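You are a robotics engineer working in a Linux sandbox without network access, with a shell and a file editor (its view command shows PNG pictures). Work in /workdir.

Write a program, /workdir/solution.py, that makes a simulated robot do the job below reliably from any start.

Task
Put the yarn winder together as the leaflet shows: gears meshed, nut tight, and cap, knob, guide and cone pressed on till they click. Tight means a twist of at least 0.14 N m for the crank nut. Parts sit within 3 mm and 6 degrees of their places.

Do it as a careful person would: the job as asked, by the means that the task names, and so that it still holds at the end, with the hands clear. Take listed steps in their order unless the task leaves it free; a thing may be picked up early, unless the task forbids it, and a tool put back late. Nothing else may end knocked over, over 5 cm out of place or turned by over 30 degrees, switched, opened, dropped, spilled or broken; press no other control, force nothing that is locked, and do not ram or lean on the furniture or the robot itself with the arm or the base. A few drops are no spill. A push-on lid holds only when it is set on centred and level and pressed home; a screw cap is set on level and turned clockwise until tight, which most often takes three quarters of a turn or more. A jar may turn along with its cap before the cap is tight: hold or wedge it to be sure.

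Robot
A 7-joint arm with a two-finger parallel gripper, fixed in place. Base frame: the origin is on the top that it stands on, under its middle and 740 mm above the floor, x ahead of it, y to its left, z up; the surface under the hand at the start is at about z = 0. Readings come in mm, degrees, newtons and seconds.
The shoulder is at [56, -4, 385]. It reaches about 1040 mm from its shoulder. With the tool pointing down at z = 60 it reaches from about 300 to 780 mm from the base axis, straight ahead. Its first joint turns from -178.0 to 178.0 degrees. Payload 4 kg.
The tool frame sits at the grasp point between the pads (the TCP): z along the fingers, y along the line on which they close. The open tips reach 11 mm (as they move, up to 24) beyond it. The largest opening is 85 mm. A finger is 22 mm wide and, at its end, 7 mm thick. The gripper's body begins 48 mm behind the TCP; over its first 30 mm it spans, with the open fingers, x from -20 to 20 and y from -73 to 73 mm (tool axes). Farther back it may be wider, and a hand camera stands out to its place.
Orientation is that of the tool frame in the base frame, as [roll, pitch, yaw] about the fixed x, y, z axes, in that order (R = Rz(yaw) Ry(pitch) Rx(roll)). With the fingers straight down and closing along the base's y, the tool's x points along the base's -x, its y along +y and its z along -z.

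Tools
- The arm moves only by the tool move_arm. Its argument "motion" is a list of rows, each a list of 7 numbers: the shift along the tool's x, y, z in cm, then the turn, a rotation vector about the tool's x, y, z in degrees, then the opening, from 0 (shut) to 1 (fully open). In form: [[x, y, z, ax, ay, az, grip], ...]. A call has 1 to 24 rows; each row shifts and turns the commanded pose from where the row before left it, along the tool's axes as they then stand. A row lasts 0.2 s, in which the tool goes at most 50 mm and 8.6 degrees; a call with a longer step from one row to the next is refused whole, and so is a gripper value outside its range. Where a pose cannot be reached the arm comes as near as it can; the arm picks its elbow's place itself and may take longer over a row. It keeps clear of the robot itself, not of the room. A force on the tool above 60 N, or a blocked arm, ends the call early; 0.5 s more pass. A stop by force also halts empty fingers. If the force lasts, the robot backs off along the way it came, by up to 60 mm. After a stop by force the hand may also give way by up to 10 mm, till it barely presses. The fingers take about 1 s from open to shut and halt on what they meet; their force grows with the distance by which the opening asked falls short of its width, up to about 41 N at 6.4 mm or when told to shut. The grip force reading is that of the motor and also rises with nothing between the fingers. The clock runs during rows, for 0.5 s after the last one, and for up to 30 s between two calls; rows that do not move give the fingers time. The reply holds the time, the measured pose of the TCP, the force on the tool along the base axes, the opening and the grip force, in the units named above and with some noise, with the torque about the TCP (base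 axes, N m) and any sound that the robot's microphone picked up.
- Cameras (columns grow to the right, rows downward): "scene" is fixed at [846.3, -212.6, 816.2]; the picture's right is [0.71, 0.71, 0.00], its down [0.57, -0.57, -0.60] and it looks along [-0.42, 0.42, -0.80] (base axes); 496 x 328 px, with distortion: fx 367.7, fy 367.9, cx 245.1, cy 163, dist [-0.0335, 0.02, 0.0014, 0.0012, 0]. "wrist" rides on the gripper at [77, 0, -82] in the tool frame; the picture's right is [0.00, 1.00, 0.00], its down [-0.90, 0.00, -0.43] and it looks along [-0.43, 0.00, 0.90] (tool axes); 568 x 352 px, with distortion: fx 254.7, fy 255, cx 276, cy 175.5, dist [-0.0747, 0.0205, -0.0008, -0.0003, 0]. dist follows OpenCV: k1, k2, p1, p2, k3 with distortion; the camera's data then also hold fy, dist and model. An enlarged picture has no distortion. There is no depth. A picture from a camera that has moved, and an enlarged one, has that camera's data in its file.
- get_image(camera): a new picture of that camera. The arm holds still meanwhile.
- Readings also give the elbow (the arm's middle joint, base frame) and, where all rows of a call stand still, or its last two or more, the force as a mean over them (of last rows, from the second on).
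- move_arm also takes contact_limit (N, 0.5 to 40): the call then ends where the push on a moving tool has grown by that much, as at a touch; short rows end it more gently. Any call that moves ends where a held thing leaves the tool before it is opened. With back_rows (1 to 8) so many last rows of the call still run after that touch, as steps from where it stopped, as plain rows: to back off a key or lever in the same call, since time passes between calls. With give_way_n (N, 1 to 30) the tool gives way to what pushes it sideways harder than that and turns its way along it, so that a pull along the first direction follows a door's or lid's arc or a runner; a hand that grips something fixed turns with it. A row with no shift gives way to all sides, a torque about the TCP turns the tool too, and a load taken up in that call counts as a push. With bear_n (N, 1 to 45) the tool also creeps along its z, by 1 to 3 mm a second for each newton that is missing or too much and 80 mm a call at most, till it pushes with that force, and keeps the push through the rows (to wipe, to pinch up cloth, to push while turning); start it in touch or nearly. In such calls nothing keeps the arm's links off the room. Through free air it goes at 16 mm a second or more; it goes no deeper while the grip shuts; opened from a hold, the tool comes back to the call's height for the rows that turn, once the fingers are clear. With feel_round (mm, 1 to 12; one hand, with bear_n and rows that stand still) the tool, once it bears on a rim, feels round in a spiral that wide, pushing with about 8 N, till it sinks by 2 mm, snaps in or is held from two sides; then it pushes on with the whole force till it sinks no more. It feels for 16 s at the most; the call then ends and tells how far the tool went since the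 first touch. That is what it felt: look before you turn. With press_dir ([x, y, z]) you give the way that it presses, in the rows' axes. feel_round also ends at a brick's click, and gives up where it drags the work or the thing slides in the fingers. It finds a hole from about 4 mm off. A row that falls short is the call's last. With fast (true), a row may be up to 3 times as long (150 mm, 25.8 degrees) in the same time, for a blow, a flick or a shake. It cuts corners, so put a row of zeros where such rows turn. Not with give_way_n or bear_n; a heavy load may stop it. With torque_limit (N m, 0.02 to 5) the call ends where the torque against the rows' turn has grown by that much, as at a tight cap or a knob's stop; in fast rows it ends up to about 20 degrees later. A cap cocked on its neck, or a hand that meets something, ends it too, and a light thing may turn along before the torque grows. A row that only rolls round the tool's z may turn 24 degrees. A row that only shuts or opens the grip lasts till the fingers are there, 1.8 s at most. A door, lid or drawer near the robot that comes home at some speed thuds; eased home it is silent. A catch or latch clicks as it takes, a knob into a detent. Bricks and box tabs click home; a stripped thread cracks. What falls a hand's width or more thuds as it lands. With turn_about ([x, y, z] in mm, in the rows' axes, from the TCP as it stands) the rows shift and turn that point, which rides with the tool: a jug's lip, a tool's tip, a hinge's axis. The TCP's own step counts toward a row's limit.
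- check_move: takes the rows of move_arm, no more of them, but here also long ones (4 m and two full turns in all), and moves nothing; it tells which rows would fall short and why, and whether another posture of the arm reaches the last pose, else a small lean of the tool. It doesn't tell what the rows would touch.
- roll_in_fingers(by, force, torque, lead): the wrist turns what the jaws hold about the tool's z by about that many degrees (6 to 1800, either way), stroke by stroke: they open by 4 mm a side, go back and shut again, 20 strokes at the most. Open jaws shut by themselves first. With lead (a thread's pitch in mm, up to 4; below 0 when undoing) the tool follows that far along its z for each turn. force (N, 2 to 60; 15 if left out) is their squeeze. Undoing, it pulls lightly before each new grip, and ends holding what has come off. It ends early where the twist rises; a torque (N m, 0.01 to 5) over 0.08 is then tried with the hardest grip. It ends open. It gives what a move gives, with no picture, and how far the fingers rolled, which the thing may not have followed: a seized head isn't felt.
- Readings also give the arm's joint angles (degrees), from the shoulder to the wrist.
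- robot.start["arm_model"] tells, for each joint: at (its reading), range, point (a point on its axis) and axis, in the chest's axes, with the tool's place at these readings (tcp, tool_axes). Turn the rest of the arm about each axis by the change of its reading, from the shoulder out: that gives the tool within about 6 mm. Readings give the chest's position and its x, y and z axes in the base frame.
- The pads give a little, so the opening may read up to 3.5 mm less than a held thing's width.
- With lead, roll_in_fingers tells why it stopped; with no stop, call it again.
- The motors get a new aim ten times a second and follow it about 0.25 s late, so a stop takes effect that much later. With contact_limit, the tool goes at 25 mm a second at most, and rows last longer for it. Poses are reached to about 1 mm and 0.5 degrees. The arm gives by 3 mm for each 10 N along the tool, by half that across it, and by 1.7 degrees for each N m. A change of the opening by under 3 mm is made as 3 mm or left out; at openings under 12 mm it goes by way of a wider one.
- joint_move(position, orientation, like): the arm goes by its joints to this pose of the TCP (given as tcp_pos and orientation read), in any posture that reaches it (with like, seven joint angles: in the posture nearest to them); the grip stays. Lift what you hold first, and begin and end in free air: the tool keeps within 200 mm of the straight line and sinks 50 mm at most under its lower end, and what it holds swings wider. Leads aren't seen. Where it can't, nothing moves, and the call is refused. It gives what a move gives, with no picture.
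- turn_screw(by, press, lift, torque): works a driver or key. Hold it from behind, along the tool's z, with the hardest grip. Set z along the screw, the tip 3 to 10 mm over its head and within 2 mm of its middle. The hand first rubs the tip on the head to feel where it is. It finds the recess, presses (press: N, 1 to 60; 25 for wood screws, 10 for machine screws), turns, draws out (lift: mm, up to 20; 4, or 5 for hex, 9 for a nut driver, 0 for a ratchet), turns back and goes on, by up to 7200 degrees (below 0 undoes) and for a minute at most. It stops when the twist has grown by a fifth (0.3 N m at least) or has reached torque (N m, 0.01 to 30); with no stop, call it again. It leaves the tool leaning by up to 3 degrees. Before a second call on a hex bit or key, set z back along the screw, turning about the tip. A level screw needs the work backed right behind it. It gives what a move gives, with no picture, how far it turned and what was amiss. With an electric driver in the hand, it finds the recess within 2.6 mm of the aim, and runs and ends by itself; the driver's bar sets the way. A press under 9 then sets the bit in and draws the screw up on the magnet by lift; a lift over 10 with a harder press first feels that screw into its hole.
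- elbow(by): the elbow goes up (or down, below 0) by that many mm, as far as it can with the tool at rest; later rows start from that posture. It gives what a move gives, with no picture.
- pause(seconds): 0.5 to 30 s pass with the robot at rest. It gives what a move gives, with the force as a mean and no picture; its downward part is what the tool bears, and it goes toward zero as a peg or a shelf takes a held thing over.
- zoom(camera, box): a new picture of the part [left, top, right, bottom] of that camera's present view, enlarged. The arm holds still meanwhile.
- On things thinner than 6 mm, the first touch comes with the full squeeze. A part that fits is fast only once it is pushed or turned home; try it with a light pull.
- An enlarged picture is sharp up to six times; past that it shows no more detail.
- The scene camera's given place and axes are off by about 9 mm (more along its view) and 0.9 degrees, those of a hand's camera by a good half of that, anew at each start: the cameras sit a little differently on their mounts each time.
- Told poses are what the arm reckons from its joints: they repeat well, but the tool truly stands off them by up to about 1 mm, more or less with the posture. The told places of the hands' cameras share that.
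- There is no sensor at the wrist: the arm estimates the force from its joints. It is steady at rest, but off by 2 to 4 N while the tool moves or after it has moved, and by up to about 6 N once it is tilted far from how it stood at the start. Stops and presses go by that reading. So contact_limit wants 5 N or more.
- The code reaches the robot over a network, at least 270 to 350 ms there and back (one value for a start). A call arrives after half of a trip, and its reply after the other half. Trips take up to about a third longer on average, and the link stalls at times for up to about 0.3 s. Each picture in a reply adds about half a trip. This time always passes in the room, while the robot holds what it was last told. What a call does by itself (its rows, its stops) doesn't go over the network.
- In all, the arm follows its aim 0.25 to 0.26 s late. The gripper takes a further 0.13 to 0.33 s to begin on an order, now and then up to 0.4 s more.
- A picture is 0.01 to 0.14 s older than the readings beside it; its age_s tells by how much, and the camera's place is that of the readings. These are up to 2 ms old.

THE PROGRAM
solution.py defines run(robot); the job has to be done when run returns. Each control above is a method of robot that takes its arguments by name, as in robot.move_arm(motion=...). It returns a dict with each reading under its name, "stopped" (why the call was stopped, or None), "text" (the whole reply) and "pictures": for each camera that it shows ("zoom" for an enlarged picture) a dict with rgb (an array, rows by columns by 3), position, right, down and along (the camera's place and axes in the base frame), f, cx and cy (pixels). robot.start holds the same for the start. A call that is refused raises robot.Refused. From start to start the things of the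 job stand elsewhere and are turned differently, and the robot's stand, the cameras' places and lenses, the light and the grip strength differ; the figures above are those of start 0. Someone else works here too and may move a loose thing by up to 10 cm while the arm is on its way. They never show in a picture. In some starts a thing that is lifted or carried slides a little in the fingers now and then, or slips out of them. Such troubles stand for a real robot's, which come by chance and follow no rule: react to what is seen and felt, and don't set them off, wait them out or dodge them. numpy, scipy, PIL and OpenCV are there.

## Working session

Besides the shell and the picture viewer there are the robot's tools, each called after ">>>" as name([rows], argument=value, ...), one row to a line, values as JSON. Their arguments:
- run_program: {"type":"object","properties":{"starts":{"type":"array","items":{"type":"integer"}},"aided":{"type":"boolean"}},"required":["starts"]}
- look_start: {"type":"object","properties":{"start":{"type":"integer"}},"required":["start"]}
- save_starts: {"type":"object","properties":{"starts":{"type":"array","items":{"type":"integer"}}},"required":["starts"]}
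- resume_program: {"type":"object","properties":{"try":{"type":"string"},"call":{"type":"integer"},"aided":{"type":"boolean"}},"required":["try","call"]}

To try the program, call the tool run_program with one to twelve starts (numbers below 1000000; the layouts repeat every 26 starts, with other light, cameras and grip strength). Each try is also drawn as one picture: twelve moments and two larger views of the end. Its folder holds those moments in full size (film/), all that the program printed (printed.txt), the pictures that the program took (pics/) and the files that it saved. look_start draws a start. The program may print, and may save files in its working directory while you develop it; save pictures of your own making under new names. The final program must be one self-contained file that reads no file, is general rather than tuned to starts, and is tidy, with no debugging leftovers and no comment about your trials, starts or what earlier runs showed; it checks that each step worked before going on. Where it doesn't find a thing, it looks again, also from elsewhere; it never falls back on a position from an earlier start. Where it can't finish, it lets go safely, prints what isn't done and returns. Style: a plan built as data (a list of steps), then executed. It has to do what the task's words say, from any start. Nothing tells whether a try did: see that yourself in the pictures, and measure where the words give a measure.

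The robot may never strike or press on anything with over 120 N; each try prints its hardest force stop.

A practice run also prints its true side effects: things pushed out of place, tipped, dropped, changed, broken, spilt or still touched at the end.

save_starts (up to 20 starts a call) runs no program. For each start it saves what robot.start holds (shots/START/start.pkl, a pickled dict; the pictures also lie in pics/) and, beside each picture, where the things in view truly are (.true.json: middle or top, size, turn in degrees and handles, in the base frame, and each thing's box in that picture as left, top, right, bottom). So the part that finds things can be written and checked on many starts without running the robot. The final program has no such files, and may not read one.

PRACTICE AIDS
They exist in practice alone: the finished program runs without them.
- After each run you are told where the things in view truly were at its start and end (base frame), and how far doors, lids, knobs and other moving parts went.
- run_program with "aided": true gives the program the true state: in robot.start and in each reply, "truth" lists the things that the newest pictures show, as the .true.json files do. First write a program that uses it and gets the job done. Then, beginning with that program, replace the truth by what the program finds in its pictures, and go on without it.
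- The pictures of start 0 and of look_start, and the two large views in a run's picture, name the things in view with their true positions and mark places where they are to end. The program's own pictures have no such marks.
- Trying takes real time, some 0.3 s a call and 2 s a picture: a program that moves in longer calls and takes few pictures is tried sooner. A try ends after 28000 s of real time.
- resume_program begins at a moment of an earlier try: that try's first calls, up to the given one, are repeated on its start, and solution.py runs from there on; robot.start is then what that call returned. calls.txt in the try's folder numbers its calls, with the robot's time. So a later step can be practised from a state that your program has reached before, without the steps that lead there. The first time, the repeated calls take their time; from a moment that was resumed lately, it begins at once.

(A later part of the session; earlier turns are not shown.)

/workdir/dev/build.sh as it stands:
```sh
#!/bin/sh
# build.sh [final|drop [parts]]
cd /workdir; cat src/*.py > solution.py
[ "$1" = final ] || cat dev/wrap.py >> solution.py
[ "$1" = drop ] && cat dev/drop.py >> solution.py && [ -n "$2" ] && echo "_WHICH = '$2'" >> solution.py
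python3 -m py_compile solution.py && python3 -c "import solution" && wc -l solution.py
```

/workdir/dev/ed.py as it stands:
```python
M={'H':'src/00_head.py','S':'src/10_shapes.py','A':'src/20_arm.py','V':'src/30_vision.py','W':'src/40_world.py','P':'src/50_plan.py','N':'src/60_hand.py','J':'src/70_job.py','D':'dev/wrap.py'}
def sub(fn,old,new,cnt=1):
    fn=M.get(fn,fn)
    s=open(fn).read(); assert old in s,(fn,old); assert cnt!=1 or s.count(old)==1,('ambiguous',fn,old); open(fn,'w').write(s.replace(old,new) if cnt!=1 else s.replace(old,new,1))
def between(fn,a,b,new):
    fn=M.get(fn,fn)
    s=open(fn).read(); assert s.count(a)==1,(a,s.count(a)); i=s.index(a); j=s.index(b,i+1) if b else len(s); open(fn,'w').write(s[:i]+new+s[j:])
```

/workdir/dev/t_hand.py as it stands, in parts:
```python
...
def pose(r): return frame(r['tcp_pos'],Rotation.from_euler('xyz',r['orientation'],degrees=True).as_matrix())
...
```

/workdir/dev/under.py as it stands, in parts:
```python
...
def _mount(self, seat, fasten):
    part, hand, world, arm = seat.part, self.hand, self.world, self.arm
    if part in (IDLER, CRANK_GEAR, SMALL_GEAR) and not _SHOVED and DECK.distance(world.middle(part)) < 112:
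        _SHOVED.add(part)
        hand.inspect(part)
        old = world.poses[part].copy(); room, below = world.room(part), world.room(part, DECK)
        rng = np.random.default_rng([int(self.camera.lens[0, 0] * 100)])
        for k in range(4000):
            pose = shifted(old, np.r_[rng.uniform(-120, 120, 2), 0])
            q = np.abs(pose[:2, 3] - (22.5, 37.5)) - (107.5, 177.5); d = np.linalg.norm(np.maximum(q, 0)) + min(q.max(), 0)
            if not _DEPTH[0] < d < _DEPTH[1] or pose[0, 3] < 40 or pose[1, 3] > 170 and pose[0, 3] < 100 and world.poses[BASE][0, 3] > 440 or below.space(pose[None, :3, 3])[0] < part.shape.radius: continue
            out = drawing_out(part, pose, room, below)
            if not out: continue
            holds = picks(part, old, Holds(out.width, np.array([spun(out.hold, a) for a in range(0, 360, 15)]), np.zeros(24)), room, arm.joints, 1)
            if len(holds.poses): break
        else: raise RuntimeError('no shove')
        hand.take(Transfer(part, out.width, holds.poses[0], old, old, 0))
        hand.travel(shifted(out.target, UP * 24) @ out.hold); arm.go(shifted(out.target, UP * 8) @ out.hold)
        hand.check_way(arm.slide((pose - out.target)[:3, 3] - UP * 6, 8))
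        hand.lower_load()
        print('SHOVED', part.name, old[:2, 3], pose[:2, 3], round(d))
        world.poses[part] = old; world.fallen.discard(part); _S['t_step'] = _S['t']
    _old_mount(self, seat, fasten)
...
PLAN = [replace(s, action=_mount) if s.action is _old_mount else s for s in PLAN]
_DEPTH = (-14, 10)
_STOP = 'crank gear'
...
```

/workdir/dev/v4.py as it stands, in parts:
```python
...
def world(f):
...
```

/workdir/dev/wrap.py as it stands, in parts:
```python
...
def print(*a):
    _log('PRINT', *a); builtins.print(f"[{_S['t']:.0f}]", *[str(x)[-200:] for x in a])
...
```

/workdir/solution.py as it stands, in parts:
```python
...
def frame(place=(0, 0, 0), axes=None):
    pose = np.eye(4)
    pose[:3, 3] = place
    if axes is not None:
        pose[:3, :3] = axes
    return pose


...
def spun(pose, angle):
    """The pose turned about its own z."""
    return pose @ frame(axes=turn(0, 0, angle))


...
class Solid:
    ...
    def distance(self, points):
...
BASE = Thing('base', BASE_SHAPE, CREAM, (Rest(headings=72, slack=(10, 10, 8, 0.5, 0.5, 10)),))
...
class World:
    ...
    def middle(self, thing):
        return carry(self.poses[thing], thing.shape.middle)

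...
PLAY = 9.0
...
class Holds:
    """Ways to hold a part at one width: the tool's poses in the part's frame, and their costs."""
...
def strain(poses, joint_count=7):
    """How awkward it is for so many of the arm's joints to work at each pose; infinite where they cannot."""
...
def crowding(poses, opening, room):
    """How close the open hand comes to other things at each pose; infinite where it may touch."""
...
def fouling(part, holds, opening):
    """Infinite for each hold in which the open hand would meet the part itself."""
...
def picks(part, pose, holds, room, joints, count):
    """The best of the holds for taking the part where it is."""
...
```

```bash
cd /workdir && python3 - <<'EOF'
import sys; sys.path.insert(0,'dev')
from ed import *
sub('dev/under.py','np.array([spun(out.hold, a) for a in range(0, 360, 15)])','np.array([spun(frame(), a) @ out.hold for a in range(0, 360, 15)])')
sub('dev/under.py','_DEPTH = (-14, 10)','_DEPTH = (-36, -14)')
sub('dev/under.py','DECK.distance(world.middle(part)) < 112','DECK.distance(world.middle(part)) < 125')
sub('dev/under.py','rng.uniform(-120, 120, 2)','rng.uniform(-150, 150, 2)')
EOF
dev/build.sh && cat dev/under.py >> solution.py && python3 -c "import solution" && python3 -c "
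print([ (s, s%26) for s in range(318,380) if s%26 in (0,5,12,14,20)])"; cat dev/wrap.py | head -120
```

```text
2200 solution.py
[(324, 12), (326, 14), (332, 20), (338, 0), (343, 5), (350, 12), (352, 14), (358, 20), (364, 0), (369, 5), (376, 12), (378, 14)]


# ---- dev wrapper: logging only
import pickle, time, traceback
np.set_printoptions(suppress=True, linewidth=200, precision=1)
_S = dict(t=0.0, n=0, truth={}, calls=[], fits=[], cpu=time.process_time())
_KNOWN = ('time_s', 'tcp_pos', 'orientation', 'force:', 'torque', 'finger_gap', 'grip_force', 'joint angles', 'elbow', 'joints allow', 'chest', 'mean')
import builtins
_LINES = []
def _log(*a):
    _LINES.append(' '.join([f"[{_S['t']:6.1f} #{_S['n']}]", *map(str, a)]))
def print(*a):
    _log('PRINT', *a); builtins.print(f"[{_S['t']:.0f}]", *[str(x)[-200:] for x in a])
def _wrap(cls, name, before=None, after=None):
    old = getattr(cls, name)
    def new(self, *a, **k):
        if before: before(self, *a, **k)
        r = old(self, *a, **k)
        if after: after(self, r, *a, **k)
        return r
    setattr(cls, name, new)
def _call(self, r, control, **k):
    _S['n'] += 1
    _S['t'] = r.get('time_s', _S['t'])
    for t in r.get('truth', None) or []: _S['truth'][t['name']] = t
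    _S['calls'].append((control, k, {a: b for a, b in r.items()}))
    if control != 'zoom':
        extra = [l[:110] for l in r['text'].split('\n') if not l.startswith(_KNOWN)]
        opts = {a: b for a, b in k.items() if a not in ('motion', 'position', 'orientation', 'like', 'press_dir')}
        _log('   ', control[:5], len(k.get('motion', [])), opts or '', self.pose[:3, 3], f'tilt {angle_between(self.pose[:3, 2], -UP):.0f}', 'F', self.force, 'g', self.gap,
             self.joints.round().astype(int) if control[0] == 'j' else '', extra or '')
_wrap(Arm, 'call', after=_call)
_old_call = Arm.call
def _call2(self, control, **k):
    try: return _old_call(self, control, **k)
    except Setback as e:
        _S['calls'].append((control, k, str(e))); _log('REFUSED', e); raise
Arm.call = _call2
def _desc(thing, find):
    if find.pose is None: return 'none'
    m = carry(find.pose, thing.shape.middle); t = _S['truth'].get(thing.name)
    return f"s={find.score:.2f} sup={find.support:.0f} at {m} tilt {angle_between(find.pose[:3, 2], UP):.1f} " + (f"err {m - t['centre']} ttilt {t['tilt']}" if t else '')
def _rec(self, r, view, thing, point):
    _log('recognise', thing.name, np.array(point), _desc(thing, r)); _S['fits'].append((view.n, thing.name, r.pose, r.score, view.camera.error))
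_wrap(World, 'recognise', after=_rec)
def _mea(self, r, thing, pose, slack):
    d = carry(r.pose, thing.shape.middle) - carry(pose, thing.shape.middle)
    _log('measure', thing.name, _desc(thing, r), 'moved', d.round(2).tolist(), turn_of(r.pose[:3, :3] @ pose[:3, :3].T))
    _S['fits'].append((_S['n'], thing.name, r.pose, r.score, self.camera.error))
_wrap(World, 'measure', after=_mea)
_wrap(Camera, 'take', after=lambda s, v, c: setattr(v, 'n', _S['n']))
_wrap(Camera, 'calibrate', after=lambda s, r, m, k: _log('calib', s.error[:3, 3], turn_of(s.error[:3, :3]).round(2).tolist(), 'base', r[0][:3, 3], round(heading(r[0][:3, 0]), 2), round(r[1], 2)))
_wrap(Hand, 'take', before=lambda s, p: _log('TAKE', p.part.name, f'cost {p.cost:.0f} width {p.width} tilts {angle_between((s.world.poses[p.part] @ p.hold)[:3, 2], -UP):.0f} {angle_between((p.target @ p.hold)[:3, 2], -UP):.0f} to', p.target[:3, 3], 'hold', p.hold[:3, 3]))
_wrap(Hand, 'inspect', before=lambda s, t: _log('inspect', t.name))
_wrap(Hand, 'look_anew', before=lambda s, t, p, d: _log('look for', t.name, p, d))
_wrap(Hand, 'let_go', before=lambda s, i: _log('let go at', s.load_pose[:3, 3], 'in base', carry(inverse(s.world.poses[BASE]), s.load_pose[:3, 3])))
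_wrap(Job, 'height_seen', after=lambda s, r, seat: _log('SEEN', seat.part.name, round(r, 1), _S['truth'].get(seat.part.name, {}).get('centre')))
_wrap(Job, 'thread', after=lambda s, r, seat, t: _log('threaded', round(s.height(seat), 1), 'off', (s.hand.load_pose - t)[:2, 3]))
_wrap(Job, 'attempt', before=lambda s, st: _log('=====', st.title, f"cpu {time.process_time() - _S['cpu']:.0f}"))
_BY = {t.name: t for t in (*LOOSE, BASE, LEAFLET)}
_S['ckpt'] = []
def _ckpt(job, step):
    w = job.world; nm = lambda c: [t.name for t in c]
    _S['ckpt'].append(dict(title=step.title, call=_S['n'], poses={t.name: p.copy() for t, p in w.poses.items()}, unknown=w.unknown.astype(np.float16), doubted=nm(w.doubted), fallen=nm(w.fallen), fixed=nm(w.fixed),
        last={t.name: p for t, p in w.last_known.items()}, error=job.camera.error, grey=job.camera.grey, opening=job.arm.opening, aim=job.arm.aim,
        cam={k: getattr(job.camera, k) for k in ('place', 'lens', 'distortion', 'size')}, readings={k: v for k, v in _S.get('last', {}).items() if k != 'pictures'}))
_wrap(Job, 'attempt', before=_ckpt)
_LIMIT, _STEP_LIMIT = 1400, 330
def _guard(self, control, **k):
    if _S['t'] - _S.setdefault('t_step', 0) > _STEP_LIMIT or _S['t'] > _LIMIT: raise RuntimeError('dev time limit')
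_wrap(Arm, 'call', before=_guard)
_wrap(Job, 'attempt', before=lambda s, st: _S.update(t_step=_S['t'] or _S['start'].get('time_s', 0)))
def _keep(self, r): _S['last'] = r
_wrap(Arm, 'note', before=_keep)
def _restore(robot, C):
    global PLAN
    def cam_init(self, arm):
        self.arm = arm; self.error = C['error']; self.grey = C['grey']; self.__dict__.update(C['cam'])
    Camera.__init__ = cam_init
    old_arm = Arm.__init__
    def arm_init(self, robot):
        self.robot = robot; self.clicks = 0; self.note(C['readings']); self.opening = C['opening']; self.aim = C.get('aim', self.pose)
    Arm.__init__ = arm_init
    def job_init(job, r, robot):
        w = job.world; w.poses = {_BY[n]: p for n, p in C['poses'].items()}; w.unknown = C['unknown'].astype(np.float32)
        for k in ('doubted', 'fallen', 'fixed'): setattr(w, k, {_BY[n] for n in C[k]})
        w.last_known = {_BY[n]: p for n, p in C['last'].items()}
    _wrap(Job, '__init__', after=job_init)
    PLAN = PLAN[[s.title for s in PLAN].index(C['title']):]
    _S['n'] = C['call']
_RESUME = None
_STOP = None
_run = run
def run(robot):
    _S['start'] = dict(robot.start)
    global PLAN
    if _RESUME:
        import base64, zlib
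        _restore(robot, pickle.loads(zlib.decompress(base64.b64decode(_RESUME))))
    if _STOP: PLAN = PLAN[:[_STOP in s.title for s in PLAN].index(True) + 1]
    try: _run(robot)
    except Exception: print(traceback.format_exc())
    _log('END', f"cpu {time.process_time() - _S['cpu']:.0f}")
    builtins.print('END', round(_S['t']))
    open('log.txt', 'w').write('\n'.join(_LINES) + '\n')
    pickle.dump(_S, open('log.pkl', 'wb'))
```

>>> run_program(starts=[338,364,343,326,332,324], aided=true)

```text
start 338: the program ran to its end; ended at 443 s after 206 calls; force stops 0; side effects: none; picture: runs/050_start338/film.png
truly, at the start (base frame, mm): small gear middle [486.0, 365.0, 27.0], turned -62.0 degrees; idler gear middle [64.0, 281.0, 12.0], turned 165.0 degrees; crank gear middle [397.0, 100.0, 13.0], turned 139.0 degrees; crank nut middle [421.0, 364.0, 8.0], turned 151.0 degrees; axle cap middle [726.0, 174.0, 8.0], turned 143.0 degrees; crank knob middle [547.0, 130.0, 9.0], turned -142.0 degrees; yarn guide middle [722.0, 291.0, 69.0], turned 2.0 degrees; winding cone middle [532.0, 351.0, 39.0], turned 17.0 degrees; peg block middle [673.0, 289.0, 17.0], turned 2.0 degrees; leaflet middle [406.0, 510.0, 133.0], turned 2.0 degrees
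truly, at the end (base frame, mm): small gear middle [380.0, 245.0, 45.0], turned -96.0 degrees; idler gear middle [425.0, 245.0, 30.0], turned -91.0 degrees; crank gear middle [494.0, 245.0, 31.0], turned -44.0 degrees; crank nut middle [421.0, 364.0, 8.0], turned 151.0 degrees; axle cap middle [726.0, 174.0, 8.0], turned 143.0 degrees; crank knob middle [547.0, 130.0, 9.0], turned -142.0 degrees; yarn guide middle [722.0, 291.0, 69.0], turned 2.0 degrees; winding cone middle [634.0, -7.0, 39.0], turned -152.0 degrees; peg block middle [673.0, 289.0, 17.0], turned 2.0 degrees; leaflet middle [406.0, 510.0, 133.0], turned 2.0 degrees
[275] SHOVED idler gear [ 64.3 278.9] [114.3 197.8] -16
END 442

start 364: the program ran to its end; ended at 363 s after 180 calls; force stops 0; side effects: none; picture: runs/050_start364/film.png
truly, at the start (base frame, mm): small gear middle [486.0, 365.0, 27.0], turned -62.0 degrees; idler gear middle [64.0, 281.0, 12.0], turned 165.0 degrees; crank gear middle [397.0, 100.0, 13.0], turned 139.0 degrees; crank nut middle [421.0, 364.0, 8.0], turned 151.0 degrees; axle cap middle [726.0, 174.0, 8.0], turned 143.0 degrees; crank knob middle [547.0, 130.0, 9.0], turned -142.0 degrees; yarn guide middle [722.0, 291.0, 69.0], turned 2.0 degrees; winding cone middle [532.0, 351.0, 39.0], turned 17.0 degrees
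truly, at the end (base frame, mm): small gear middle [380.0, 245.0, 45.0], turned -155.0 degrees; idler gear middle [425.0, 245.0, 30.0], turned 110.0 degrees; crank gear middle [493.0, 245.0, 31.0], turned -61.0 degrees; crank nut middle [421.0, 364.0, 8.0], turned 151.0 degrees; axle cap middle [726.0, 174.0, 8.0], turned 143.0 degrees; crank knob middle [547.0, 130.0, 9.0], turned -142.0 degrees; yarn guide middle [722.0, 291.0, 69.0], turned 2.0 degrees; winding cone middle [532.0, 351.0, 39.0], turned 17.0 degrees; leaflet middle [406.0, 510.0, 133.0], turned 2.0 degrees; peg block middle [673.0, 289.0, 17.0], turned 2.0 degrees
[201] SHOVED idler gear [ 63.8 281.3] [113.8 200.2] -15
END 363

start 343: the program ran to its end; ended at 196 s after 106 calls; force stops 0; side effects: none; picture: runs/050_start343/film.png
truly, at the start (base frame, mm): small gear middle [457.0, 320.0, 27.0], turned -136.0 degrees; idler gear middle [249.0, 339.0, 12.0], turned 75.0 degrees; crank gear middle [151.0, 233.0, 13.0], turned 107.0 degrees; crank nut middle [765.0, 231.0, 8.0], turned -62.0 degrees; axle cap middle [481.0, 95.0, 8.0], turned 77.0 degrees; crank knob middle [458.0, 143.0, 9.0], turned 72.0 degrees; yarn guide middle [759.0, 348.0, 69.0], turned 2.0 degrees; winding cone middle [532.0, 98.0, 39.0], turned 15.0 degrees
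truly, at the end (base frame, mm): small gear middle [430.0, 245.0, 45.0], turned -120.0 degrees; idler gear middle [475.0, 245.0, 30.0], turned 68.0 degrees; crank gear middle [151.0, 233.0, 13.0], turned 107.0 degrees; crank nut middle [765.0, 231.0, 8.0], turned -62.0 degrees; axle cap middle [481.0, 95.0, 8.0], turned 77.0 degrees; crank knob middle [458.0, 143.0, 9.0], turned 72.0 degrees; yarn guide middle [759.0, 348.0, 69.0], turned 2.0 degrees; winding cone middle [532.0, 98.0, 39.0], turned 15.0 degrees; flower painting middle [-35.0, 355.0, 60.0], turned 0.0 degrees; slotted block middle [-35.0, 355.0, 10.0], turned 0.0 degrees; canvas clamp middle [-116.0, 200.0, 11.0], turned 90.0 degrees; leaflet middle [470.0, 524.0, 133.0], turned 0.0 degrees
[194] p.arguments)
    ~~~~~~~~~~~^^^^^^^^^^^^^^^^^^^^^^^
  File "solution.py", line 2221, in _mount
    else: raise RuntimeError('no shove')
          ^^^^^^^^^^^^^^^^^^^^^^^^^^^^^^
RuntimeError: no shove

END 194

start 326: the program ran to its end; ended at 402 s after 191 calls; force stops 0; side effects: none; picture: runs/050_start326/film.png
truly, at the start (base frame, mm): small gear middle [182.0, 364.0, 27.0], turned 27.0 degrees; idler gear middle [457.0, 174.0, 12.0], turned -73.0 degrees; crank gear middle [185.0, 223.0, 13.0], turned -151.0 degrees; crank nut middle [716.0, 142.0, 8.0], turned 123.0 degrees; axle cap middle [284.0, 171.0, 8.0], turned 102.0 degrees; crank knob middle [546.0, 197.0, 9.0], turned 25.0 degrees; yarn guide middle [788.0, 319.0, 69.0], turned 6.0 degrees; winding cone middle [548.0, 318.0, 28.0], turned -179.0 degrees
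truly, at the end (base frame, mm): small gear middle [380.0, 295.0, 45.0], turned 13.0 degrees; idler gear middle [425.0, 295.0, 30.0], turned -66.0 degrees; crank gear middle [493.0, 295.0, 31.0], turned -37.0 degrees; crank nut middle [716.0, 142.0, 8.0], turned 123.0 degrees; axle cap middle [284.0, 171.0, 8.0], turned 102.0 degrees; crank knob middle [546.0, 197.0, 9.0], turned 25.0 degrees; yarn guide middle [788.0, 319.0, 69.0], turned 6.0 degrees; winding cone middle [589.0, 41.0, 28.0], turned -27.0 degrees; leaflet middle [345.0, 552.0, 133.0], turned 1.0 degrees
[304] SHOVED crank gear [183.4 222.8] [111.8 198. ] -17
END 401

start 332: the program ran to its end; ended at 248 s after 133 calls; force stops 0; side effects: none; picture: runs/050_start332/film.png
truly, at the start (base frame, mm): small gear middle [333.0, 225.0, 27.0], turned -32.0 degrees; idler gear middle [395.0, 358.0, 12.0], turned -113.0 degrees; crank gear middle [189.0, 195.0, 13.0], turned 43.0 degrees; axle cap middle [727.0, 26.0, 8.0], turned -171.0 degrees; crank knob middle [436.0, 121.0, 9.0], turned -167.0 degrees; yarn guide middle [847.0, 261.0, 69.0], turned -1.0 degrees; winding cone middle [582.0, 343.0, 38.0], turned 165.0 degrees
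truly, at the end (base frame, mm): small gear middle [480.0, 245.0, 45.0], turned -31.0 degrees; crank gear middle [189.0, 195.0, 13.0], turned 43.0 degrees; crank nut middle [868.0, 66.0, 8.0], turned -40.0 degrees; axle cap middle [727.0, 26.0, 8.0], turned -171.0 degrees; winding cone middle [574.0, 27.0, 38.0], turned -159.0 degrees; ledge peg middle [69.0, 235.0, 25.0], turned 0.0 degrees; brass nut middle [75.0, 150.0, 8.0], turned 180.0 degrees; peg stand middle [45.0, 235.0, 13.0], turned 0.0 degrees; ledge peg middle [21.0, 235.0, 25.0], turned 0.0 degrees; flower painting middle [15.0, 355.0, 60.0], turned 0.0 degrees; slotted block middle [15.0, 355.0, 10.0], turned 0.0 degrees; canvas clamp middle [-66.0, 200.0, 11.0], turned 90.0 degrees; leaflet middle [520.0, 523.0, 133.0], turned 0.0 degrees
[160] put on the small gear: the small gear is not where it was seen
[246] p.arguments)
    ~~~~~~~~~~~^^^^^^^^^^^^^^^^^^^^^^^
  File "solution.py", line 2221, in _mount
    else: raise RuntimeError('no shove')
          ^^^^^^^^^^^^^^^^^^^^^^^^^^^^^^
RuntimeError: no shove

END 246

start 324: the program ran to its end; ended at 343 s after 183 calls; force stops 0; side effects: easel nut1 was pushed out of place; picture: runs/050_start324/film.png
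truly, at the start (base frame, mm): small gear middle [200.0, 221.0, 27.0], turned 152.0 degrees; idler gear middle [295.0, 400.0, 12.0], turned -98.0 degrees; crank gear middle [505.0, 123.0, 13.0], turned 86.0 degrees; crank nut middle [581.0, 341.0, 8.0], turned -68.0 degrees; axle cap middle [757.0, 117.0, 8.0], turned 133.0 degrees; crank knob middle [823.0, 165.0, 9.0], turned -131.0 degrees; yarn guide middle [851.0, 306.0, 69.0], turned -2.0 degrees; winding cone middle [689.0, 107.0, 39.0], turned -178.0 degrees; flower painting middle [65.0, 355.0, 60.0], turned 0.0 degrees; ledge peg middle [119.0, 235.0, 25.0], turned 0.0 degrees; slotted block middle [65.0, 355.0, 10.0], turned 0.0 degrees; peg stand middle [95.0, 235.0, 13.0], turned 0.0 degrees; brass nut middle [125.0, 150.0, 8.0], turned 180.0 degrees; leaflet middle [568.0, 491.0, 133.0], turned -3.0 degrees; brass nut middle [65.0, 150.0, 8.0], turned 180.0 degrees; canvas clamp middle [-16.0, 200.0, 11.0], turned 90.0 degrees
truly, at the end (base frame, mm): small gear middle [530.0, 245.0, 45.0], turned 88.0 degrees; idler gear middle [575.0, 245.0, 30.0], turned -110.0 degrees; crank gear middle [643.0, 245.0, 31.0], turned -45.0 degrees; crank nut middle [581.0, 341.0, 8.0], turned -68.0 degrees; axle cap middle [757.0, 117.0, 8.0], turned 133.0 degrees; crank knob middle [823.0, 165.0, 9.0], turned -131.0 degrees; yarn guide middle [851.0, 306.0, 69.0], turned -2.0 degrees; winding cone middle [689.0, 107.0, 39.0], turned -178.0 degrees; leaflet middle [568.0, 491.0, 133.0], turned -3.0 degrees; peg block middle [801.0, 308.0, 17.0], turned -2.0 degrees
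[149] SHOVED small gear [199.9 221.5] [114.1 131. ] -16
[252] mesh the idler gear: the idler gear is not where it was seen
END 343
```

```bash
cd /workdir && for s in 338 364 326 324; do echo == $s; awk '/SHOVED/{f=1} f' runs/050_start$s/log.txt | grep -v "move_ 0\|get_i" | head -60 | cut -c1-190 | grep -n "joint\|measure\|let go\|TAKE\|PRINT\|REFUSED\|move_" | sed -n 1,34p; done 2>&1 | head -90
```

```text
== 338
1:[ 275.3 #119] PRINT SHOVED idler gear [ 64.3 278.9] [114.3 197.8] -16
4:[ 276.9 #120]     move_ 3  [150.3 233.5 132.5] tilt 45 F [1.3 0.4 1.5] g 28.4  
5:[ 279.5 #121]     joint 0  [169.5 335.8 142.9] tilt 45 F [-1.3 -1.2  1.2] g 28.4 [ 46  52   0 102 -33  65 -20] 
6:[ 281.1 #122]     joint 0  [150.7 278.4 122.5] tilt 45 F [ 0.1 -1.6  1.3] g 28.4 [ 41  52  -1 113 -34  57 -13] 
7:[ 283.0 #123]     move_ 2  [150.9 278.6 122.7] tilt 45 F [ 0.1 -1.3  1.4] g 0.0  
11:[ 287.5 #127]     joint 0  [170.2 334.6 142.3] tilt 45 F [-1.  -2.9  0.9] g 0.0 [ 45  52  -1 102 -33  65 -21] 
12:[ 290.9 #128]     joint 0  [117.7 217.  150.7] tilt 15 F [ 1.9 -0.1  1.4] g 0.0 [ 78  30  -1 133   7  32  25] 
13:[ 292.1 #129]     move_ 2  [117.8 216.8 150.6] tilt 15 F [ 1.9 -0.1  1.5] g 0.0  
15:[ 298.2 #132]     joint 0  [150.2 233.  150.8] tilt 45 F [0.3 0.7 0.9] g 0.0 [ 59  50   2 104 -10  70  -5] 
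16:[ 299.4 #133]     joint 0  [150.3 233.4 131. ] tilt 45 F [ 0.8 -0.7  3.4] g 0.0 [ 58  53   0 104  -9  68  -5] 
17:[ 300.9 #134]     move_ 3  [150.8 233.   76.1] tilt 45 F [-1.5  1.1  1.9] g 27.9  
18:[ 300.9 #135] measure idler gear s=0.52 sup=43 at [115.3 197.7  12.3] tilt 1.3 err [ 0.3 -1.3  0.3] ttilt 0 moved [0.15, 0.11, 0.22] [ 0.4  1.3 -0. ]
19:[ 302.9 #136]     move_ 2  [144.1 225.5  65.6] tilt 46 F [0.7 1.5 2.7] g 27.9  
20:[ 305.3 #137]     move_ 8 {'contact_limit': 9} [123.9 204.9  37.8] tilt 46 F [0.8 1.4 3.8] g 27.9  
21:[ 306.8 #138]     move_ 1  [124.2 205.2  37.9] tilt 46 F [0.9 1.6 4.1] g 19.1  
22:[ 310.3 #139]     move_ 13  [214.1 205.3  45. ] tilt 46 F [-1.9 -0.2  0. ] g 19.1  
23:[ 312.1 #140]     move_ 6 {'contact_limit': 6} [213.8 205.4  37.8] tilt 46 F [-0.1  1.1  4.5] g 19.1  ['stopped in row 5: the force on the tool changed by as much as was asked; the commanded
24:[ 312.1 #140] let go at [204.6 197.9   0.2] in base [-220.5  -46.7    0.2]
25:[ 313.7 #141]     move_ 3  [214.7 205.8  38.7] tilt 46 F [0.5 0.5 1.9] g 19.1  
26:[ 315.2 #142]     move_ 1  [214.7 205.8  38.6] tilt 46 F [0.6 0.5 2.1] g 28.4  
27:[ 317.5 #143]     move_ 7  [243.7 233.3  78. ] tilt 46 F [ 0.  -1.1  2.1] g 28.4  
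30:[ 320.7 #144]     joint 0  [223.3 208.2 152.1] tilt 15 F [-0.7  0.8 -0.8] g 28.4 [ 47  32   1 126  -8  37 -10] 
31:[ 322.7 #145]     move_ 2  [223.3 208.2 151.8] tilt 15 F [-0.6  0.8 -0.9] g 0.0  
33:[ 322.7 #147] TAKE idler gear cost 71 width 19 tilts 18 18 to [ 72. 476.   0.] hold [ 1.7  3.  38.9]
34:[ 326.7 #148]     joint 0  [212.4 217.5  92.5] tilt 18 F [-0.3  1.2  1.4] g 0.0 [ 54  43   0 123   0  32   5] 
35:[ 328.0 #149]     move_ 2  [216.9 214.2  92.4] tilt 18 F [-0.2  1.8  0.9] g 27.9  
36:[ 328.0 #150] measure idler gear s=0.50 sup=45 at [206.6 197.9  12.9] tilt 0.7 err [ 0.6 -1.1  0.9] ttilt 0 moved [0.15, 0.6, -0.08] [-0.  -0.7 -0. ]
37:[ 330.0 #151]     move_ 2  [213.6 211.   77.9] tilt 17 F [ 0.3 -0.3  0.5] g 27.9  
38:[ 332.5 #152]     move_ 8 {'contact_limit': 9} [208.3 200.3  39.5] tilt 17 F [0.3 0.3 1.6] g 27.9  
39:[ 334.1 #153]     move_ 1  [208.2 200.4  39.7] tilt 17 F [0.6 0.3 1.8] g 20.0  
40:[ 335.7 #154]     move_ 3  [207.9 200.4  63.9] tilt 17 F [-1.9  0.8 -0.9] g 20.0  
41:[ 337.5 #155]     joint 0  [205.5 202.5  83.3] tilt 9 F [-0.5 -0.9  1.1] g 20.0 [ 53  41  -1 135   2  12   4] 
42:[ 340.7 #156]     joint 0  [ 69.5 477.6  62.8] tilt 18 F [-0.1  0.6  2.9] g 20.0 [97 57 -1 88 19 48 36] 
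43:[ 342.0 #157]     move_ 2  [ 69.6 477.7  62.8] tilt 18 F [0.4 0.5 2.6] g 20.0  
== 364
1:[ 201.3 #93] PRINT SHOVED idler gear [ 63.8 281.3] [113.8 200.2] -15
4:[ 202.9 #94]     move_ 3  [157.5 225.1 136.8] tilt 45 F [-0.5  0.7 -2.4] g 28.4  
5:[ 204.1 #95]     joint 0  [158.7 224.2 156.7] tilt 45 F [ 0.2  2.5 -4.7] g 28.4 [ 50  48   1 108 -15  68  -8] 
6:[ 206.6 #96]     joint 0  [130.2 240.7 143.5] tilt 28 F [ 1.5 -0.7 -3. ] g 28.4 [ 77  40   1 116   2  51  21] 
7:[ 206.6 #96] REFUSED joint_move was refused: it found no way there; nothing moved
8:[ 208.5 #97]     joint 0  [101.3 268.8 144.9] tilt 21 F [ 2.6 -0.7 -2.1] g 28.4 [ 89  36  -2 121  13  43  34] 
9:[ 208.5 #97] REFUSED joint_move was refused: it found no way there; nothing moved
10:[ 210.1 #98]     joint 0  [ 87.5 279.1 146.4] tilt 19 F [ 2.9 -0.3 -3.1] g 28.4 [ 92  35  -4 122  17  41  37] 
11:[ 211.5 #99]     joint 0  [ 69.4 287.9 148.5] tilt 17 F [ 2.3  0.8 -1.8] g 28.4 [ 99  34   0 124  17  37  45] 
12:[ 211.5 #99] REFUSED joint_move was refused: it found no way there; nothing moved
13:[ 213.2 #100]     move_ 3  [ 48.9 296.1 151.1] tilt 15 F [ 1.9  0.6 -1.8] g 28.4  
14:[ 215.1 #101]     move_ 2  [ 48.8 296.4 151.3] tilt 15 F [ 2.1  0.4 -1.5] g 0.0  
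18:[ 221.1 #105]     joint 0  [156.4 275.7 123.2] tilt 45 F [ 0.4  0.2 -4.5] g 0.0 [66 57 -1 93 -4 75 -4] 
19:[ 222.3 #106]     move_ 2  [156.6 275.9 123.1] tilt 45 F [ 1.   0.3 -4.1] g 0.0  
21:[ 226.9 #109]     joint 0  [157.3 225.1 136.2] tilt 45 F [-0.4  1.4 -3.5] g 0.0 [ 50  51   1 108 -16  65  -6] 
22:[ 228.4 #110]     move_ 3  [157.  225.2  76. ] tilt 45 F [ 0.6 -0.1 -2.6] g 28.0  
23:[ 228.4 #111] measure idler gear s=0.61 sup=55 at [113.5 200.6  12.4] tilt 0.6 err [-0.5  0.6  0.4] ttilt 0 moved [-0.06, 0.36, 0.43] [0.1 0.5 0. ]
24:[ 230.1 #112]     move_ 2  [148.5 220.2  65.7] tilt 46 F [ 1.2  0.2 -1.1] g 28.0  
25:[ 232.8 #113]     move_ 9 {'contact_limit': 9} [123.8 206.2  37.7] tilt 46 F [-0.1  0.5 -2.4] g 28.0  
26:[ 234.4 #114]     move_ 1  [124.2 206.4  38. ] tilt 45 F [ 0.   0.4 -2. ] g 19.2  
27:[ 237.9 #115]     move_ 13  [124.  296.6  46. ] tilt 45 F [-0.5  0.3 -2.4] g 19.2  
28:[ 239.9 #116]     move_ 7 {'contact_limit': 6} [123.6 296.3  38. ] tilt 46 F [ 0.2 -0.5 -1.6] g 19.2  ['stopped in row 6: the force on the tool changed by as much as was asked; the commanded
29:[ 239.9 #116] let go at [112.7 290.6   0.4] in base [-312.1   48.     0.4]
30:[ 241.4 #117]     move_ 3  [123.5 296.3  38. ] tilt 46 F [ 0.2 -0.6 -1.6] g 19.2  
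31:[ 242.8 #118]     move_ 1  [123.5 296.3  37.9] tilt 46 F [ 0.  -0.3 -2.2] g 28.4  
32:[ 245.1 #119]     move_ 7  [158.1 315.8  77. ] tilt 45 F [-1.3  1.  -3. ] g 28.4  
35:[ 246.6 #120]     move_ 2  [158.  316.   82.3] tilt 45 F [ 0.5  0.7 -4.7] g 28.4  
36:[ 248.9 #121]     joint 0  [111.8 309.7 151.7] tilt 15 F [ 0.6  0.1 -2.3] g 28.4 [ 81  35  -1 116   4  43   4] 
37:[ 250.8 #122]     move_ 2  [111.9 309.8 151.6] tilt 15 F [ 0.8  0.1 -2.2] g 0.0  
39:[ 250.8 #124] TAKE idler gear cost 37 width 19 tilts 0 0 to [425.2 245.4  18. ] hold [ 0.   0.  40.7]
40:[ 255.5 #125]     joint 0  [114.2 289.5  96. ] tilt 0 F [0.4 1.6 0.2] g 0.0 [ 78  38  -1 136   6   7  20] 
41:[ 256.8 #126]     move_ 2  [112.8 289.7  96.3] tilt 1 F [1.  0.9 0.6] g 28.0  
42:[ 256.8 #127] measure idler gear s=0.61 sup=60 at [112.6 290.3  12.4] tilt 0.4 err [-0.4  0.3  0.4] ttilt 0 moved [-0.06, -0.18, 0.03] [-0. -0. -0.]
43:[ 258.6 #128]     move_ 2  [112.7 289.8  81. ] tilt 1 F [0.6 0.  0.1] g 28.0  
== 326
1:[ 303.7 #143] PRINT SHOVED crank gear [183.4 222.8] [111.8 198. ] -17
4:[ 305.5 #144]     move_ 4  [149.3 233.3 137.1] tilt 45 F [ 0.5  1.7 -1.3] g 30.7  
5:[ 306.8 #145]     joint 0  [150.5 232.2 158.1] tilt 45 F [ 0.2  0.9 -1.3] g 30.7 [ 57  50   0 104 -10  71  -6] 
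6:[ 309.8 #146]     joint 0  [174.  239.6 153.5] tilt 15 F [-0.8  1.4 -1.8] g 30.7 [ 76  30   0 130  20  32  26] 
7:[ 311.6 #147]     move_ 2  [174.2 239.4 153.5] tilt 15 F [-0.8  1.4 -1.9] g 0.0  
11:[ 318.2 #151]     joint 0  [156.3 273.4 124.8] tilt 45 F [-0.3  1.4 -0.2] g 0.0 [66 56  0 94 -4 74 -3] 
12:[ 319.5 #152]     move_ 2  [156.2 273.2 124.7] tilt 45 F [-0.3  1.5 -0.2] g 0.0  
14:[ 324.3 #155]     joint 0  [149.1 233.4 135.6] tilt 45 F [ 0.9  3.1 -0.2] g 0.0 [ 57  52  -1 104 -10  68  -6] 
15:[ 325.9 #156]     move_ 3  [148.6 233.3  75.3] tilt 45 F [1.1 1.4 0.1] g 30.7  
16:[ 325.9 #157] measure crank gear s=0.59 sup=56 at [112.1 197.9  13. ] tilt 0.5 err [-0.9 -1.1  0. ] ttilt 0 moved [-0.52, -0.04, 0.27] [ 0.4 -0.2 -0. ]
17:[ 327.8 #158]     move_ 2  [140.4 225.7  65.3] tilt 45 F [ 0.   0.4 -0.6] g 30.7  
18:[ 330.4 #159]     move_ 9 {'contact_limit': 9} [120.  206.   37.6] tilt 45 F [ 0.8  1.2 -0.2] g 30.7  
19:[ 332.1 #160]     move_ 1  [120.5 206.   37.9] tilt 45 F [1.6 1.  0.1] g 21.1  
20:[ 335.6 #161]     move_ 13  [120.2 295.5  45.7] tilt 45 F [ 0.2  1.3 -1.9] g 21.1  
21:[ 337.6 #162]     move_ 7 {'contact_limit': 6} [120.6 295.9  37.8] tilt 45 F [0.3 1.  1.5] g 21.1  ['stopped in row 6: the force on the tool changed by as much as was asked; the commanded po
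22:[ 337.6 #162] let go at [112.2 287.9  -0.1] in base [-312.3   -7.7   -0.1]
23:[ 339.1 #163]     move_ 3  [120.4 295.7  38.7] tilt 45 F [0.1 0.7 0.7] g 21.1  
24:[ 340.5 #164]     move_ 1  [120.5 295.7  38.7] tilt 45 F [0.1 0.7 1.3] g 30.7  
25:[ 342.6 #165]     move_ 6  [148.3 323.2  77.9] tilt 45 F [ 1.9  1.6 -2.1] g 30.7  
```

```bash
cd /workdir && python3 - <<'EOF'
import sys; sys.path.insert(0,'dev')
from ed import *
sub('dev/under.py','''            if not out: continue
''','''            if not out or (pose @ out.hold)[2, 0] < 0: continue
''')
between('dev/under.py',"            holds = picks(part, old","        else: raise","""            H = np.array([spun(frame(), a) @ out.hold for a in range(0, 360, 15)])
            c = np.minimum(strain(old @ H), strain(old @ H, 6) + 100) + crowding(old @ H, out.width + PLAY, room) + fouling(part, H, out.width + PLAY)
            holds = Holds(out.width, H[[c.argmin()]], c)
            if np.isfinite(c.min()): break
""")
sub('dev/under.py','_DEPTH = (-36, -14)','_DEPTH = (-36, -20)')
sub('dev/under.py','pose[0, 3] < 40 or pose[1, 3] > 170 and pose[0, 3] < 100 and world.poses[BASE][0, 3] > 440 or','pose[0, 3] < 40 or')
sub('dev/under.py','range(4000)','range(3000)')
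EOF
dev/build.sh && cat dev/under.py >> solution.py && python3 -c "import solution"; python3 -c "
print([ (s, s%26) for s in range(365,470) if s%26 in (0,14)])"
```

```text
2200 solution.py
[(378, 14), (390, 0), (404, 14), (416, 0), (430, 14), (442, 0), (456, 14), (468, 0)]
```

>>> run_program(starts=[390,416,442,378,404], aided=true)

```text
start 390: the program ran to its end; ended at 427 s after 206 calls; force stops 0; side effects: none; picture: runs/051_start390/film.png
truly, at the start (base frame, mm): small gear middle [486.0, 365.0, 27.0], turned -62.0 degrees; idler gear middle [64.0, 281.0, 12.0], turned 165.0 degrees; crank gear middle [397.0, 100.0, 13.0], turned 139.0 degrees; crank nut middle [421.0, 364.0, 8.0], turned 151.0 degrees; axle cap middle [726.0, 174.0, 8.0], turned 143.0 degrees; crank knob middle [547.0, 130.0, 9.0], turned -142.0 degrees; yarn guide middle [722.0, 291.0, 69.0], turned 2.0 degrees; winding cone middle [532.0, 351.0, 39.0], turned 17.0 degrees; leaflet middle [406.0, 510.0, 133.0], turned 2.0 degrees; peg block middle [673.0, 289.0, 17.0], turned 2.0 degrees
truly, at the end (base frame, mm): small gear middle [380.0, 245.0, 45.0], turned 15.0 degrees; idler gear middle [425.0, 245.0, 30.0], turned -18.0 degrees; crank gear middle [493.0, 245.0, 31.0], turned -37.0 degrees; crank nut middle [421.0, 364.0, 8.0], turned 151.0 degrees; axle cap middle [726.0, 174.0, 8.0], turned 143.0 degrees; crank knob middle [547.0, 130.0, 9.0], turned -142.0 degrees; yarn guide middle [722.0, 291.0, 69.0], turned 2.0 degrees; winding cone middle [532.0, 351.0, 39.0], turned 17.0 degrees; leaflet middle [406.0, 510.0, 133.0], turned 2.0 degrees; peg block middle [673.0, 289.0, 17.0], turned 2.0 degrees
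[204] SHOVED idler gear [ 63.8 280.6] [101.1 134.4] -29
END 427

start 416: the program ran to its end; ended at 433 s after 214 calls; force stops 0; side effects: none; picture: runs/051_start416/film.png
truly, at the start (base frame, mm): small gear middle [486.0, 365.0, 27.0], turned -62.0 degrees; idler gear middle [64.0, 281.0, 12.0], turned 165.0 degrees; crank gear middle [397.0, 100.0, 13.0], turned 139.0 degrees; crank nut middle [421.0, 364.0, 8.0], turned 151.0 degrees; axle cap middle [726.0, 174.0, 8.0], turned 143.0 degrees; crank knob middle [547.0, 130.0, 9.0], turned -142.0 degrees; yarn guide middle [722.0, 291.0, 69.0], turned 2.0 degrees; winding cone middle [532.0, 351.0, 39.0], turned 17.0 degrees; peg block middle [673.0, 289.0, 17.0], turned 2.0 degrees
truly, at the end (base frame, mm): small gear middle [380.0, 245.0, 45.0], turned -2.0 degrees; idler gear middle [426.0, 245.0, 30.0], turned -7.0 degrees; crank gear middle [494.0, 245.0, 31.0], turned -45.0 degrees; crank nut middle [421.0, 364.0, 8.0], turned 151.0 degrees; axle cap middle [726.0, 174.0, 8.0], turned 143.0 degrees; crank knob middle [547.0, 130.0, 9.0], turned -142.0 degrees; yarn guide middle [722.0, 291.0, 69.0], turned 2.0 degrees; winding cone middle [532.0, 351.0, 39.0], turned 17.0 degrees; leaflet middle [406.0, 510.0, 133.0], turned 2.0 degrees; peg block middle [673.0, 289.0, 17.0], turned 2.0 degrees
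[212] SHOVED idler gear [ 63.3 280.5] [100.6 134.3] -29
END 432

start 442: the program ran to its end; ended at 465 s after 221 calls; force stops 0; side effects: none; picture: runs/051_start442/film.png
truly, at the start (base frame, mm): small gear middle [486.0, 365.0, 27.0], turned -62.0 degrees; idler gear middle [64.0, 281.0, 12.0], turned 165.0 degrees; crank gear middle [397.0, 100.0, 13.0], turned 139.0 degrees; crank nut middle [421.0, 364.0, 8.0], turned 151.0 degrees; axle cap middle [726.0, 174.0, 8.0], turned 143.0 degrees; crank knob middle [547.0, 130.0, 9.0], turned -142.0 degrees; yarn guide middle [722.0, 291.0, 69.0], turned 2.0 degrees; winding cone middle [532.0, 351.0, 39.0], turned 17.0 degrees; leaflet middle [406.0, 510.0, 133.0], turned 2.0 degrees; flower painting middle [-85.0, 355.0, 60.0], turned 0.0 degrees; slotted block middle [-85.0, 355.0, 10.0], turned 0.0 degrees
truly, at the end (base frame, mm): small gear middle [380.0, 245.0, 45.0], turned -33.0 degrees; idler gear middle [425.0, 245.0, 30.0], turned -137.0 degrees; crank gear middle [493.0, 245.0, 31.0], turned -45.0 degrees; crank nut middle [328.0, 335.0, 8.0], turned 149.0 degrees; axle cap middle [726.0, 174.0, 8.0], turned 143.0 degrees; crank knob middle [547.0, 130.0, 9.0], turned -142.0 degrees; yarn guide middle [722.0, 291.0, 69.0], turned 2.0 degrees; winding cone middle [633.0, -7.0, 39.0], turned -152.0 degrees; peg block middle [673.0, 289.0, 17.0], turned 2.0 degrees; leaflet middle [406.0, 510.0, 133.0], turned 2.0 degrees
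[247] SHOVED idler gear [ 63.4 280.1] [100.8 133.9] -29
END 465

start 378: the program ran to its end; ended at 467 s after 225 calls; force stops 0; side effects: none; picture: runs/051_start378/film.png
truly, at the start (base frame, mm): small gear middle [182.0, 364.0, 27.0], turned 27.0 degrees; idler gear middle [457.0, 174.0, 12.0], turned -73.0 degrees; crank gear middle [185.0, 223.0, 13.0], turned -151.0 degrees; crank nut middle [716.0, 142.0, 8.0], turned 123.0 degrees; axle cap middle [284.0, 171.0, 8.0], turned 102.0 degrees; crank knob middle [546.0, 197.0, 9.0], turned 25.0 degrees; yarn guide middle [788.0, 319.0, 69.0], turned 6.0 degrees; winding cone middle [548.0, 318.0, 28.0], turned -179.0 degrees; leaflet middle [345.0, 552.0, 133.0], turned 1.0 degrees
truly, at the end (base frame, mm): small gear middle [380.0, 294.0, 45.0], turned -49.0 degrees; idler gear middle [426.0, 295.0, 30.0], turned -88.0 degrees; crank gear middle [493.0, 295.0, 31.0], turned -45.0 degrees; crank nut middle [716.0, 142.0, 8.0], turned 123.0 degrees; axle cap middle [284.0, 171.0, 8.0], turned 102.0 degrees; crank knob middle [546.0, 197.0, 9.0], turned 25.0 degrees; yarn guide middle [788.0, 319.0, 69.0], turned 6.0 degrees; winding cone middle [586.0, 43.0, 28.0], turned -28.0 degrees; leaflet middle [345.0, 552.0, 133.0], turned 1.0 degrees
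[174] put on the small gear: the small gear is not where it was seen
[306] SHOVED crank gear [184.  222.6] [ 98.2 132.1] -32
END 467

start 404: the program ran to its end; ended at 438 s after 209 calls; force stops 0; side effects: none; picture: runs/051_start404/film.png
truly, at the start (base frame, mm): small gear middle [182.0, 364.0, 27.0], turned 27.0 degrees; idler gear middle [457.0, 174.0, 12.0], turned -73.0 degrees; crank gear middle [185.0, 223.0, 13.0], turned -151.0 degrees; crank nut middle [716.0, 142.0, 8.0], turned 123.0 degrees; axle cap middle [284.0, 171.0, 8.0], turned 102.0 degrees; crank knob middle [546.0, 197.0, 9.0], turned 25.0 degrees; yarn guide middle [788.0, 319.0, 69.0], turned 6.0 degrees; winding cone middle [548.0, 318.0, 28.0], turned -179.0 degrees; leaflet middle [345.0, 552.0, 133.0], turned 1.0 degrees; peg block middle [739.0, 313.0, 17.0], turned 6.0 degrees
truly, at the end (base frame, mm): small gear middle [380.0, 295.0, 45.0], turned -2.0 degrees; idler gear middle [425.0, 295.0, 30.0], turned -73.0 degrees; crank gear middle [493.0, 295.0, 31.0], turned -44.0 degrees; crank nut middle [716.0, 142.0, 8.0], turned 123.0 degrees; axle cap middle [284.0, 171.0, 8.0], turned 102.0 degrees; crank knob middle [546.0, 197.0, 9.0], turned 25.0 degrees; yarn guide middle [788.0, 319.0, 69.0], turned 6.0 degrees; winding cone middle [587.0, 43.0, 28.0], turned -28.0 degrees; leaflet middle [345.0, 552.0, 133.0], turned 1.0 degrees
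[284] SHOVED crank gear [184.  222.6] [ 98.3 132.1] -32
END 438
```

```bash
cd /workdir && for s in 390; do echo == $s; awk '/SHOVED/{f=1} f' runs/051_start$s/log.txt | grep -v "move_ 0\|get_i" | head -60 | cut -c1-170 | sed -n 1,44p; done 2>&1 | head -60
python3 - <<'EOF'
import sys; sys.path.insert(0,'dev')
from ed import *
sub('dev/under.py','pose[0, 3] < 40 or','not 25 < pose[0, 3] < 88 or pose[1, 3] < 170 or')
sub('dev/under.py','rng.uniform(-150, 150, 2)','rng.uniform(-110, 110, 2)')
sub('dev/under.py',"[int(self.camera.lens[0, 0] * 100)]","[int(self.camera.lens[0, 0] * 100), int(abs(old[0, 3]) * 1000)]")
EOF
dev/build.sh && cat dev/under.py >> solution.py && python3 -c "import solution"
```

```text
== 390
[ 204.3 #100] PRINT SHOVED idler gear [ 63.8 280.6] [101.1 134.4] -29
[ 204.3 #100] inspect idler gear
[ 204.3 #100] look for idler gear [ 63.8 280.7  12. ] 230.0
[ 206.1 #101]     move_ 4  [164.1 134.3 139.2] tilt 63 F [ 0.5 -1.2 -1.5] g 28.7  
[ 208.3 #102]     joint 0  [316.4 235.2 138. ] tilt 32 F [-0.4 -2.5 -0.9] g 28.3 [ 29  48  -1 100 -16  62 162] 
[ 210.7 #103]     joint 0  [202.2 282.8 136.6] tilt 15 F [-0.3 -1.6 -0.6] g 28.7 [ 58  38   0 117  -8  40 148] 
[ 212.9 #104]     joint 0  [ 77.8 291.8 151.5] tilt 0 F [ 0.   0.1 -1.8] g 28.3 [ 86  27  -1 134   1  19 132] 
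[ 214.8 #105]     move_ 2  [ 77.9 291.8 151.4] tilt 0 F [ 0.   0.3 -1.8] g 0.0  
[ 214.8 #106] recognise idler gear [ 63.8 280.7  12. ] s=0.03 sup=-30 at [ 61.2 275.2  12. ] tilt 0.3 err [-41.8 140.2  -0. ] ttilt 0
[ 214.8 #108] recognise idler gear [-131.9  410.4    5. ] none
[ 214.8 #108] look for idler gear [ 63.8 280.7  12. ] 340
[ 224.1 #109]     joint 0  [ 59.9 353.9 246.6] tilt 15 F [ 1.3 -1.7 -1.4] g 0.0 [ 89  28  -1 104   1  63  20] 
[ 225.3 #110]     move_ 2  [ 59.9 353.9 246.5] tilt 15 F [ 1.2 -1.7 -1.3] g 0.0  
[ 225.3 #111] look for idler gear [ 63.8 280.7  12. ] 340
[ 230.1 #112]     joint 0  [128.3 317.3 246.9] tilt 15 F [-2.1 -1.4 -0.9] g 0.0 [ 68  23  -1 113 -11  56 -32] 
[ 231.3 #113]     move_ 2  [128.  317.5 246.8] tilt 15 F [-2.2 -1.3 -0.8] g 0.0  
[ 231.3 #115] recognise idler gear [111.5 137.5   5. ] s=0.26 sup=12 at [102.6 135.4  12. ] tilt 0.0 err [-0.4  0.4 -0. ] ttilt 0
[ 231.3 #115] look for idler gear [414.9 245.   28. ] 340
[ 237.0 #116]     joint 0  [477.3 204.7 262.7] tilt 15 F [-0.7 -1.  -2.5] g 0.0 [ 19  36   1  86 -13  69 -62] 
[ 238.2 #117]     move_ 2  [477.1 205.1 263. ] tilt 15 F [-0.7 -1.1 -2.6] g 0.0  
[ 238.2 #119] recognise idler gear [104.1 137.5   5. ] s=0.54 sup=47 at [102.5 135.8  12. ] tilt 0.1 err [-0.5  0.8 -0. ] ttilt 0
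[ 238.2 #119] look for idler gear [102.5 135.8  12. ] 230.0
[ 243.9 #120]     joint 0  [188.5 135.9 122.5] tilt 45 F [ 1.6 -1.6  0.1] g 0.0 [ 22  50   0 121 -19  53  -4] 
[ 245.2 #121]     move_ 2  [188.8 136.  122.6] tilt 45 F [ 1.6 -1.4  0. ] g 0.0  
[ 245.2 #122] recognise idler gear [102.5 135.8  12. ] s=0.63 sup=58 at [101.  134.4  11.8] tilt 0.5 err [-2.  -0.6 -0.2] ttilt 0
[ 255.8 #124]     joint 0  [174.5 134.7 129.1] tilt 54 F [ 1.9 -2.5 -1.2] g 0.0 [ 21  55   1 117 -19  61  88] 
[ 260.8 #125]     joint 0  [164.1 134.5 138.8] tilt 63 F [-0.4 -2.9  0.6] g 0.0 [ 10  62 -12 113 -10  66 167] 
[ 262.4 #126]     move_ 4  [164.3 134.4  58. ] tilt 63 F [-0.4 -2.6  3.1] g 28.0  
[ 262.4 #127] measure idler gear s=0.52 sup=29 at [100.9 134.6  11.8] tilt 1.3 err [-2.1 -0.4 -0.2] ttilt 0 moved [-0.13, 0.16, 0.06] [-0.1 -0.8 -0. ]
[ 264.3 #128]     move_ 2  [150.2 134.5  52.1] tilt 62 F [ 0.2 -2.9  2.9] g 28.0  
[ 266.7 #129]     move_ 8 {'contact_limit': 9} [115.1 134.   33.3] tilt 62 F [ 2.1 -1.7  1.4] g 28.0  
[ 268.3 #130]     move_ 1  [115.  133.9  33.4] tilt 62 F [ 2.2 -1.7  1.6] g 19.9  
[ 271.8 #131]     move_ 13  [205.  134.1  40.4] tilt 62 F [-0.3 -4.   1.5] g 19.9  
[ 273.7 #132]     move_ 6 {'contact_limit': 6} [204.7 134.2  33.2] tilt 62 F [ 0.1 -4.2  3.4] g 19.9  ['stopped in row 6: the force on the tool changed by as much as was 
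[ 273.7 #132] let go at [190.8 134.9  -0.4] in base [-234.4 -110.4   -0.4]
[ 275.1 #133]     move_ 3  [204.8 134.2  33.2] tilt 62 F [-0.1 -4.2  3.4] g 19.9  
[ 276.4 #134]     move_ 1  [205.2 134.5  33. ] tilt 62 F [-0.3 -3.6  1.4] g 28.3  
[ 278.4 #135]     move_ 6  [253.2 134.2  59.9] tilt 62 F [-1.7 -1.7 -0.7] g 28.7  
[ 278.4 #135] inspect idler gear
[ 278.4 #135] look for idler gear [190.7 134.9  11.6] 230.0
[ 279.9 #136]     move_ 2  [253.7 134.2  70. ] tilt 62 F [-0.9 -1.6 -1.4] g 28.7  
[ 284.0 #137]     joint 0  [229.1 133.1  98.8] tilt 37 F [ 0.  -3.5 -1.5] g 28.7 [ 31  51 -11 115  10  51  96] 
[ 288.2 #138]     joint 0  [196.7 154.4 151. ] tilt 15 F [-0.3 -0.2 -1.4] g 28.7 [ 59  28   0 138  16  27  35] 
[ 290.0 #139]     move_ 2  [196.3 154.5 150.8] tilt 15 F [-0.7  0.3 -1.2] g 0.0  
2200 solution.py
```

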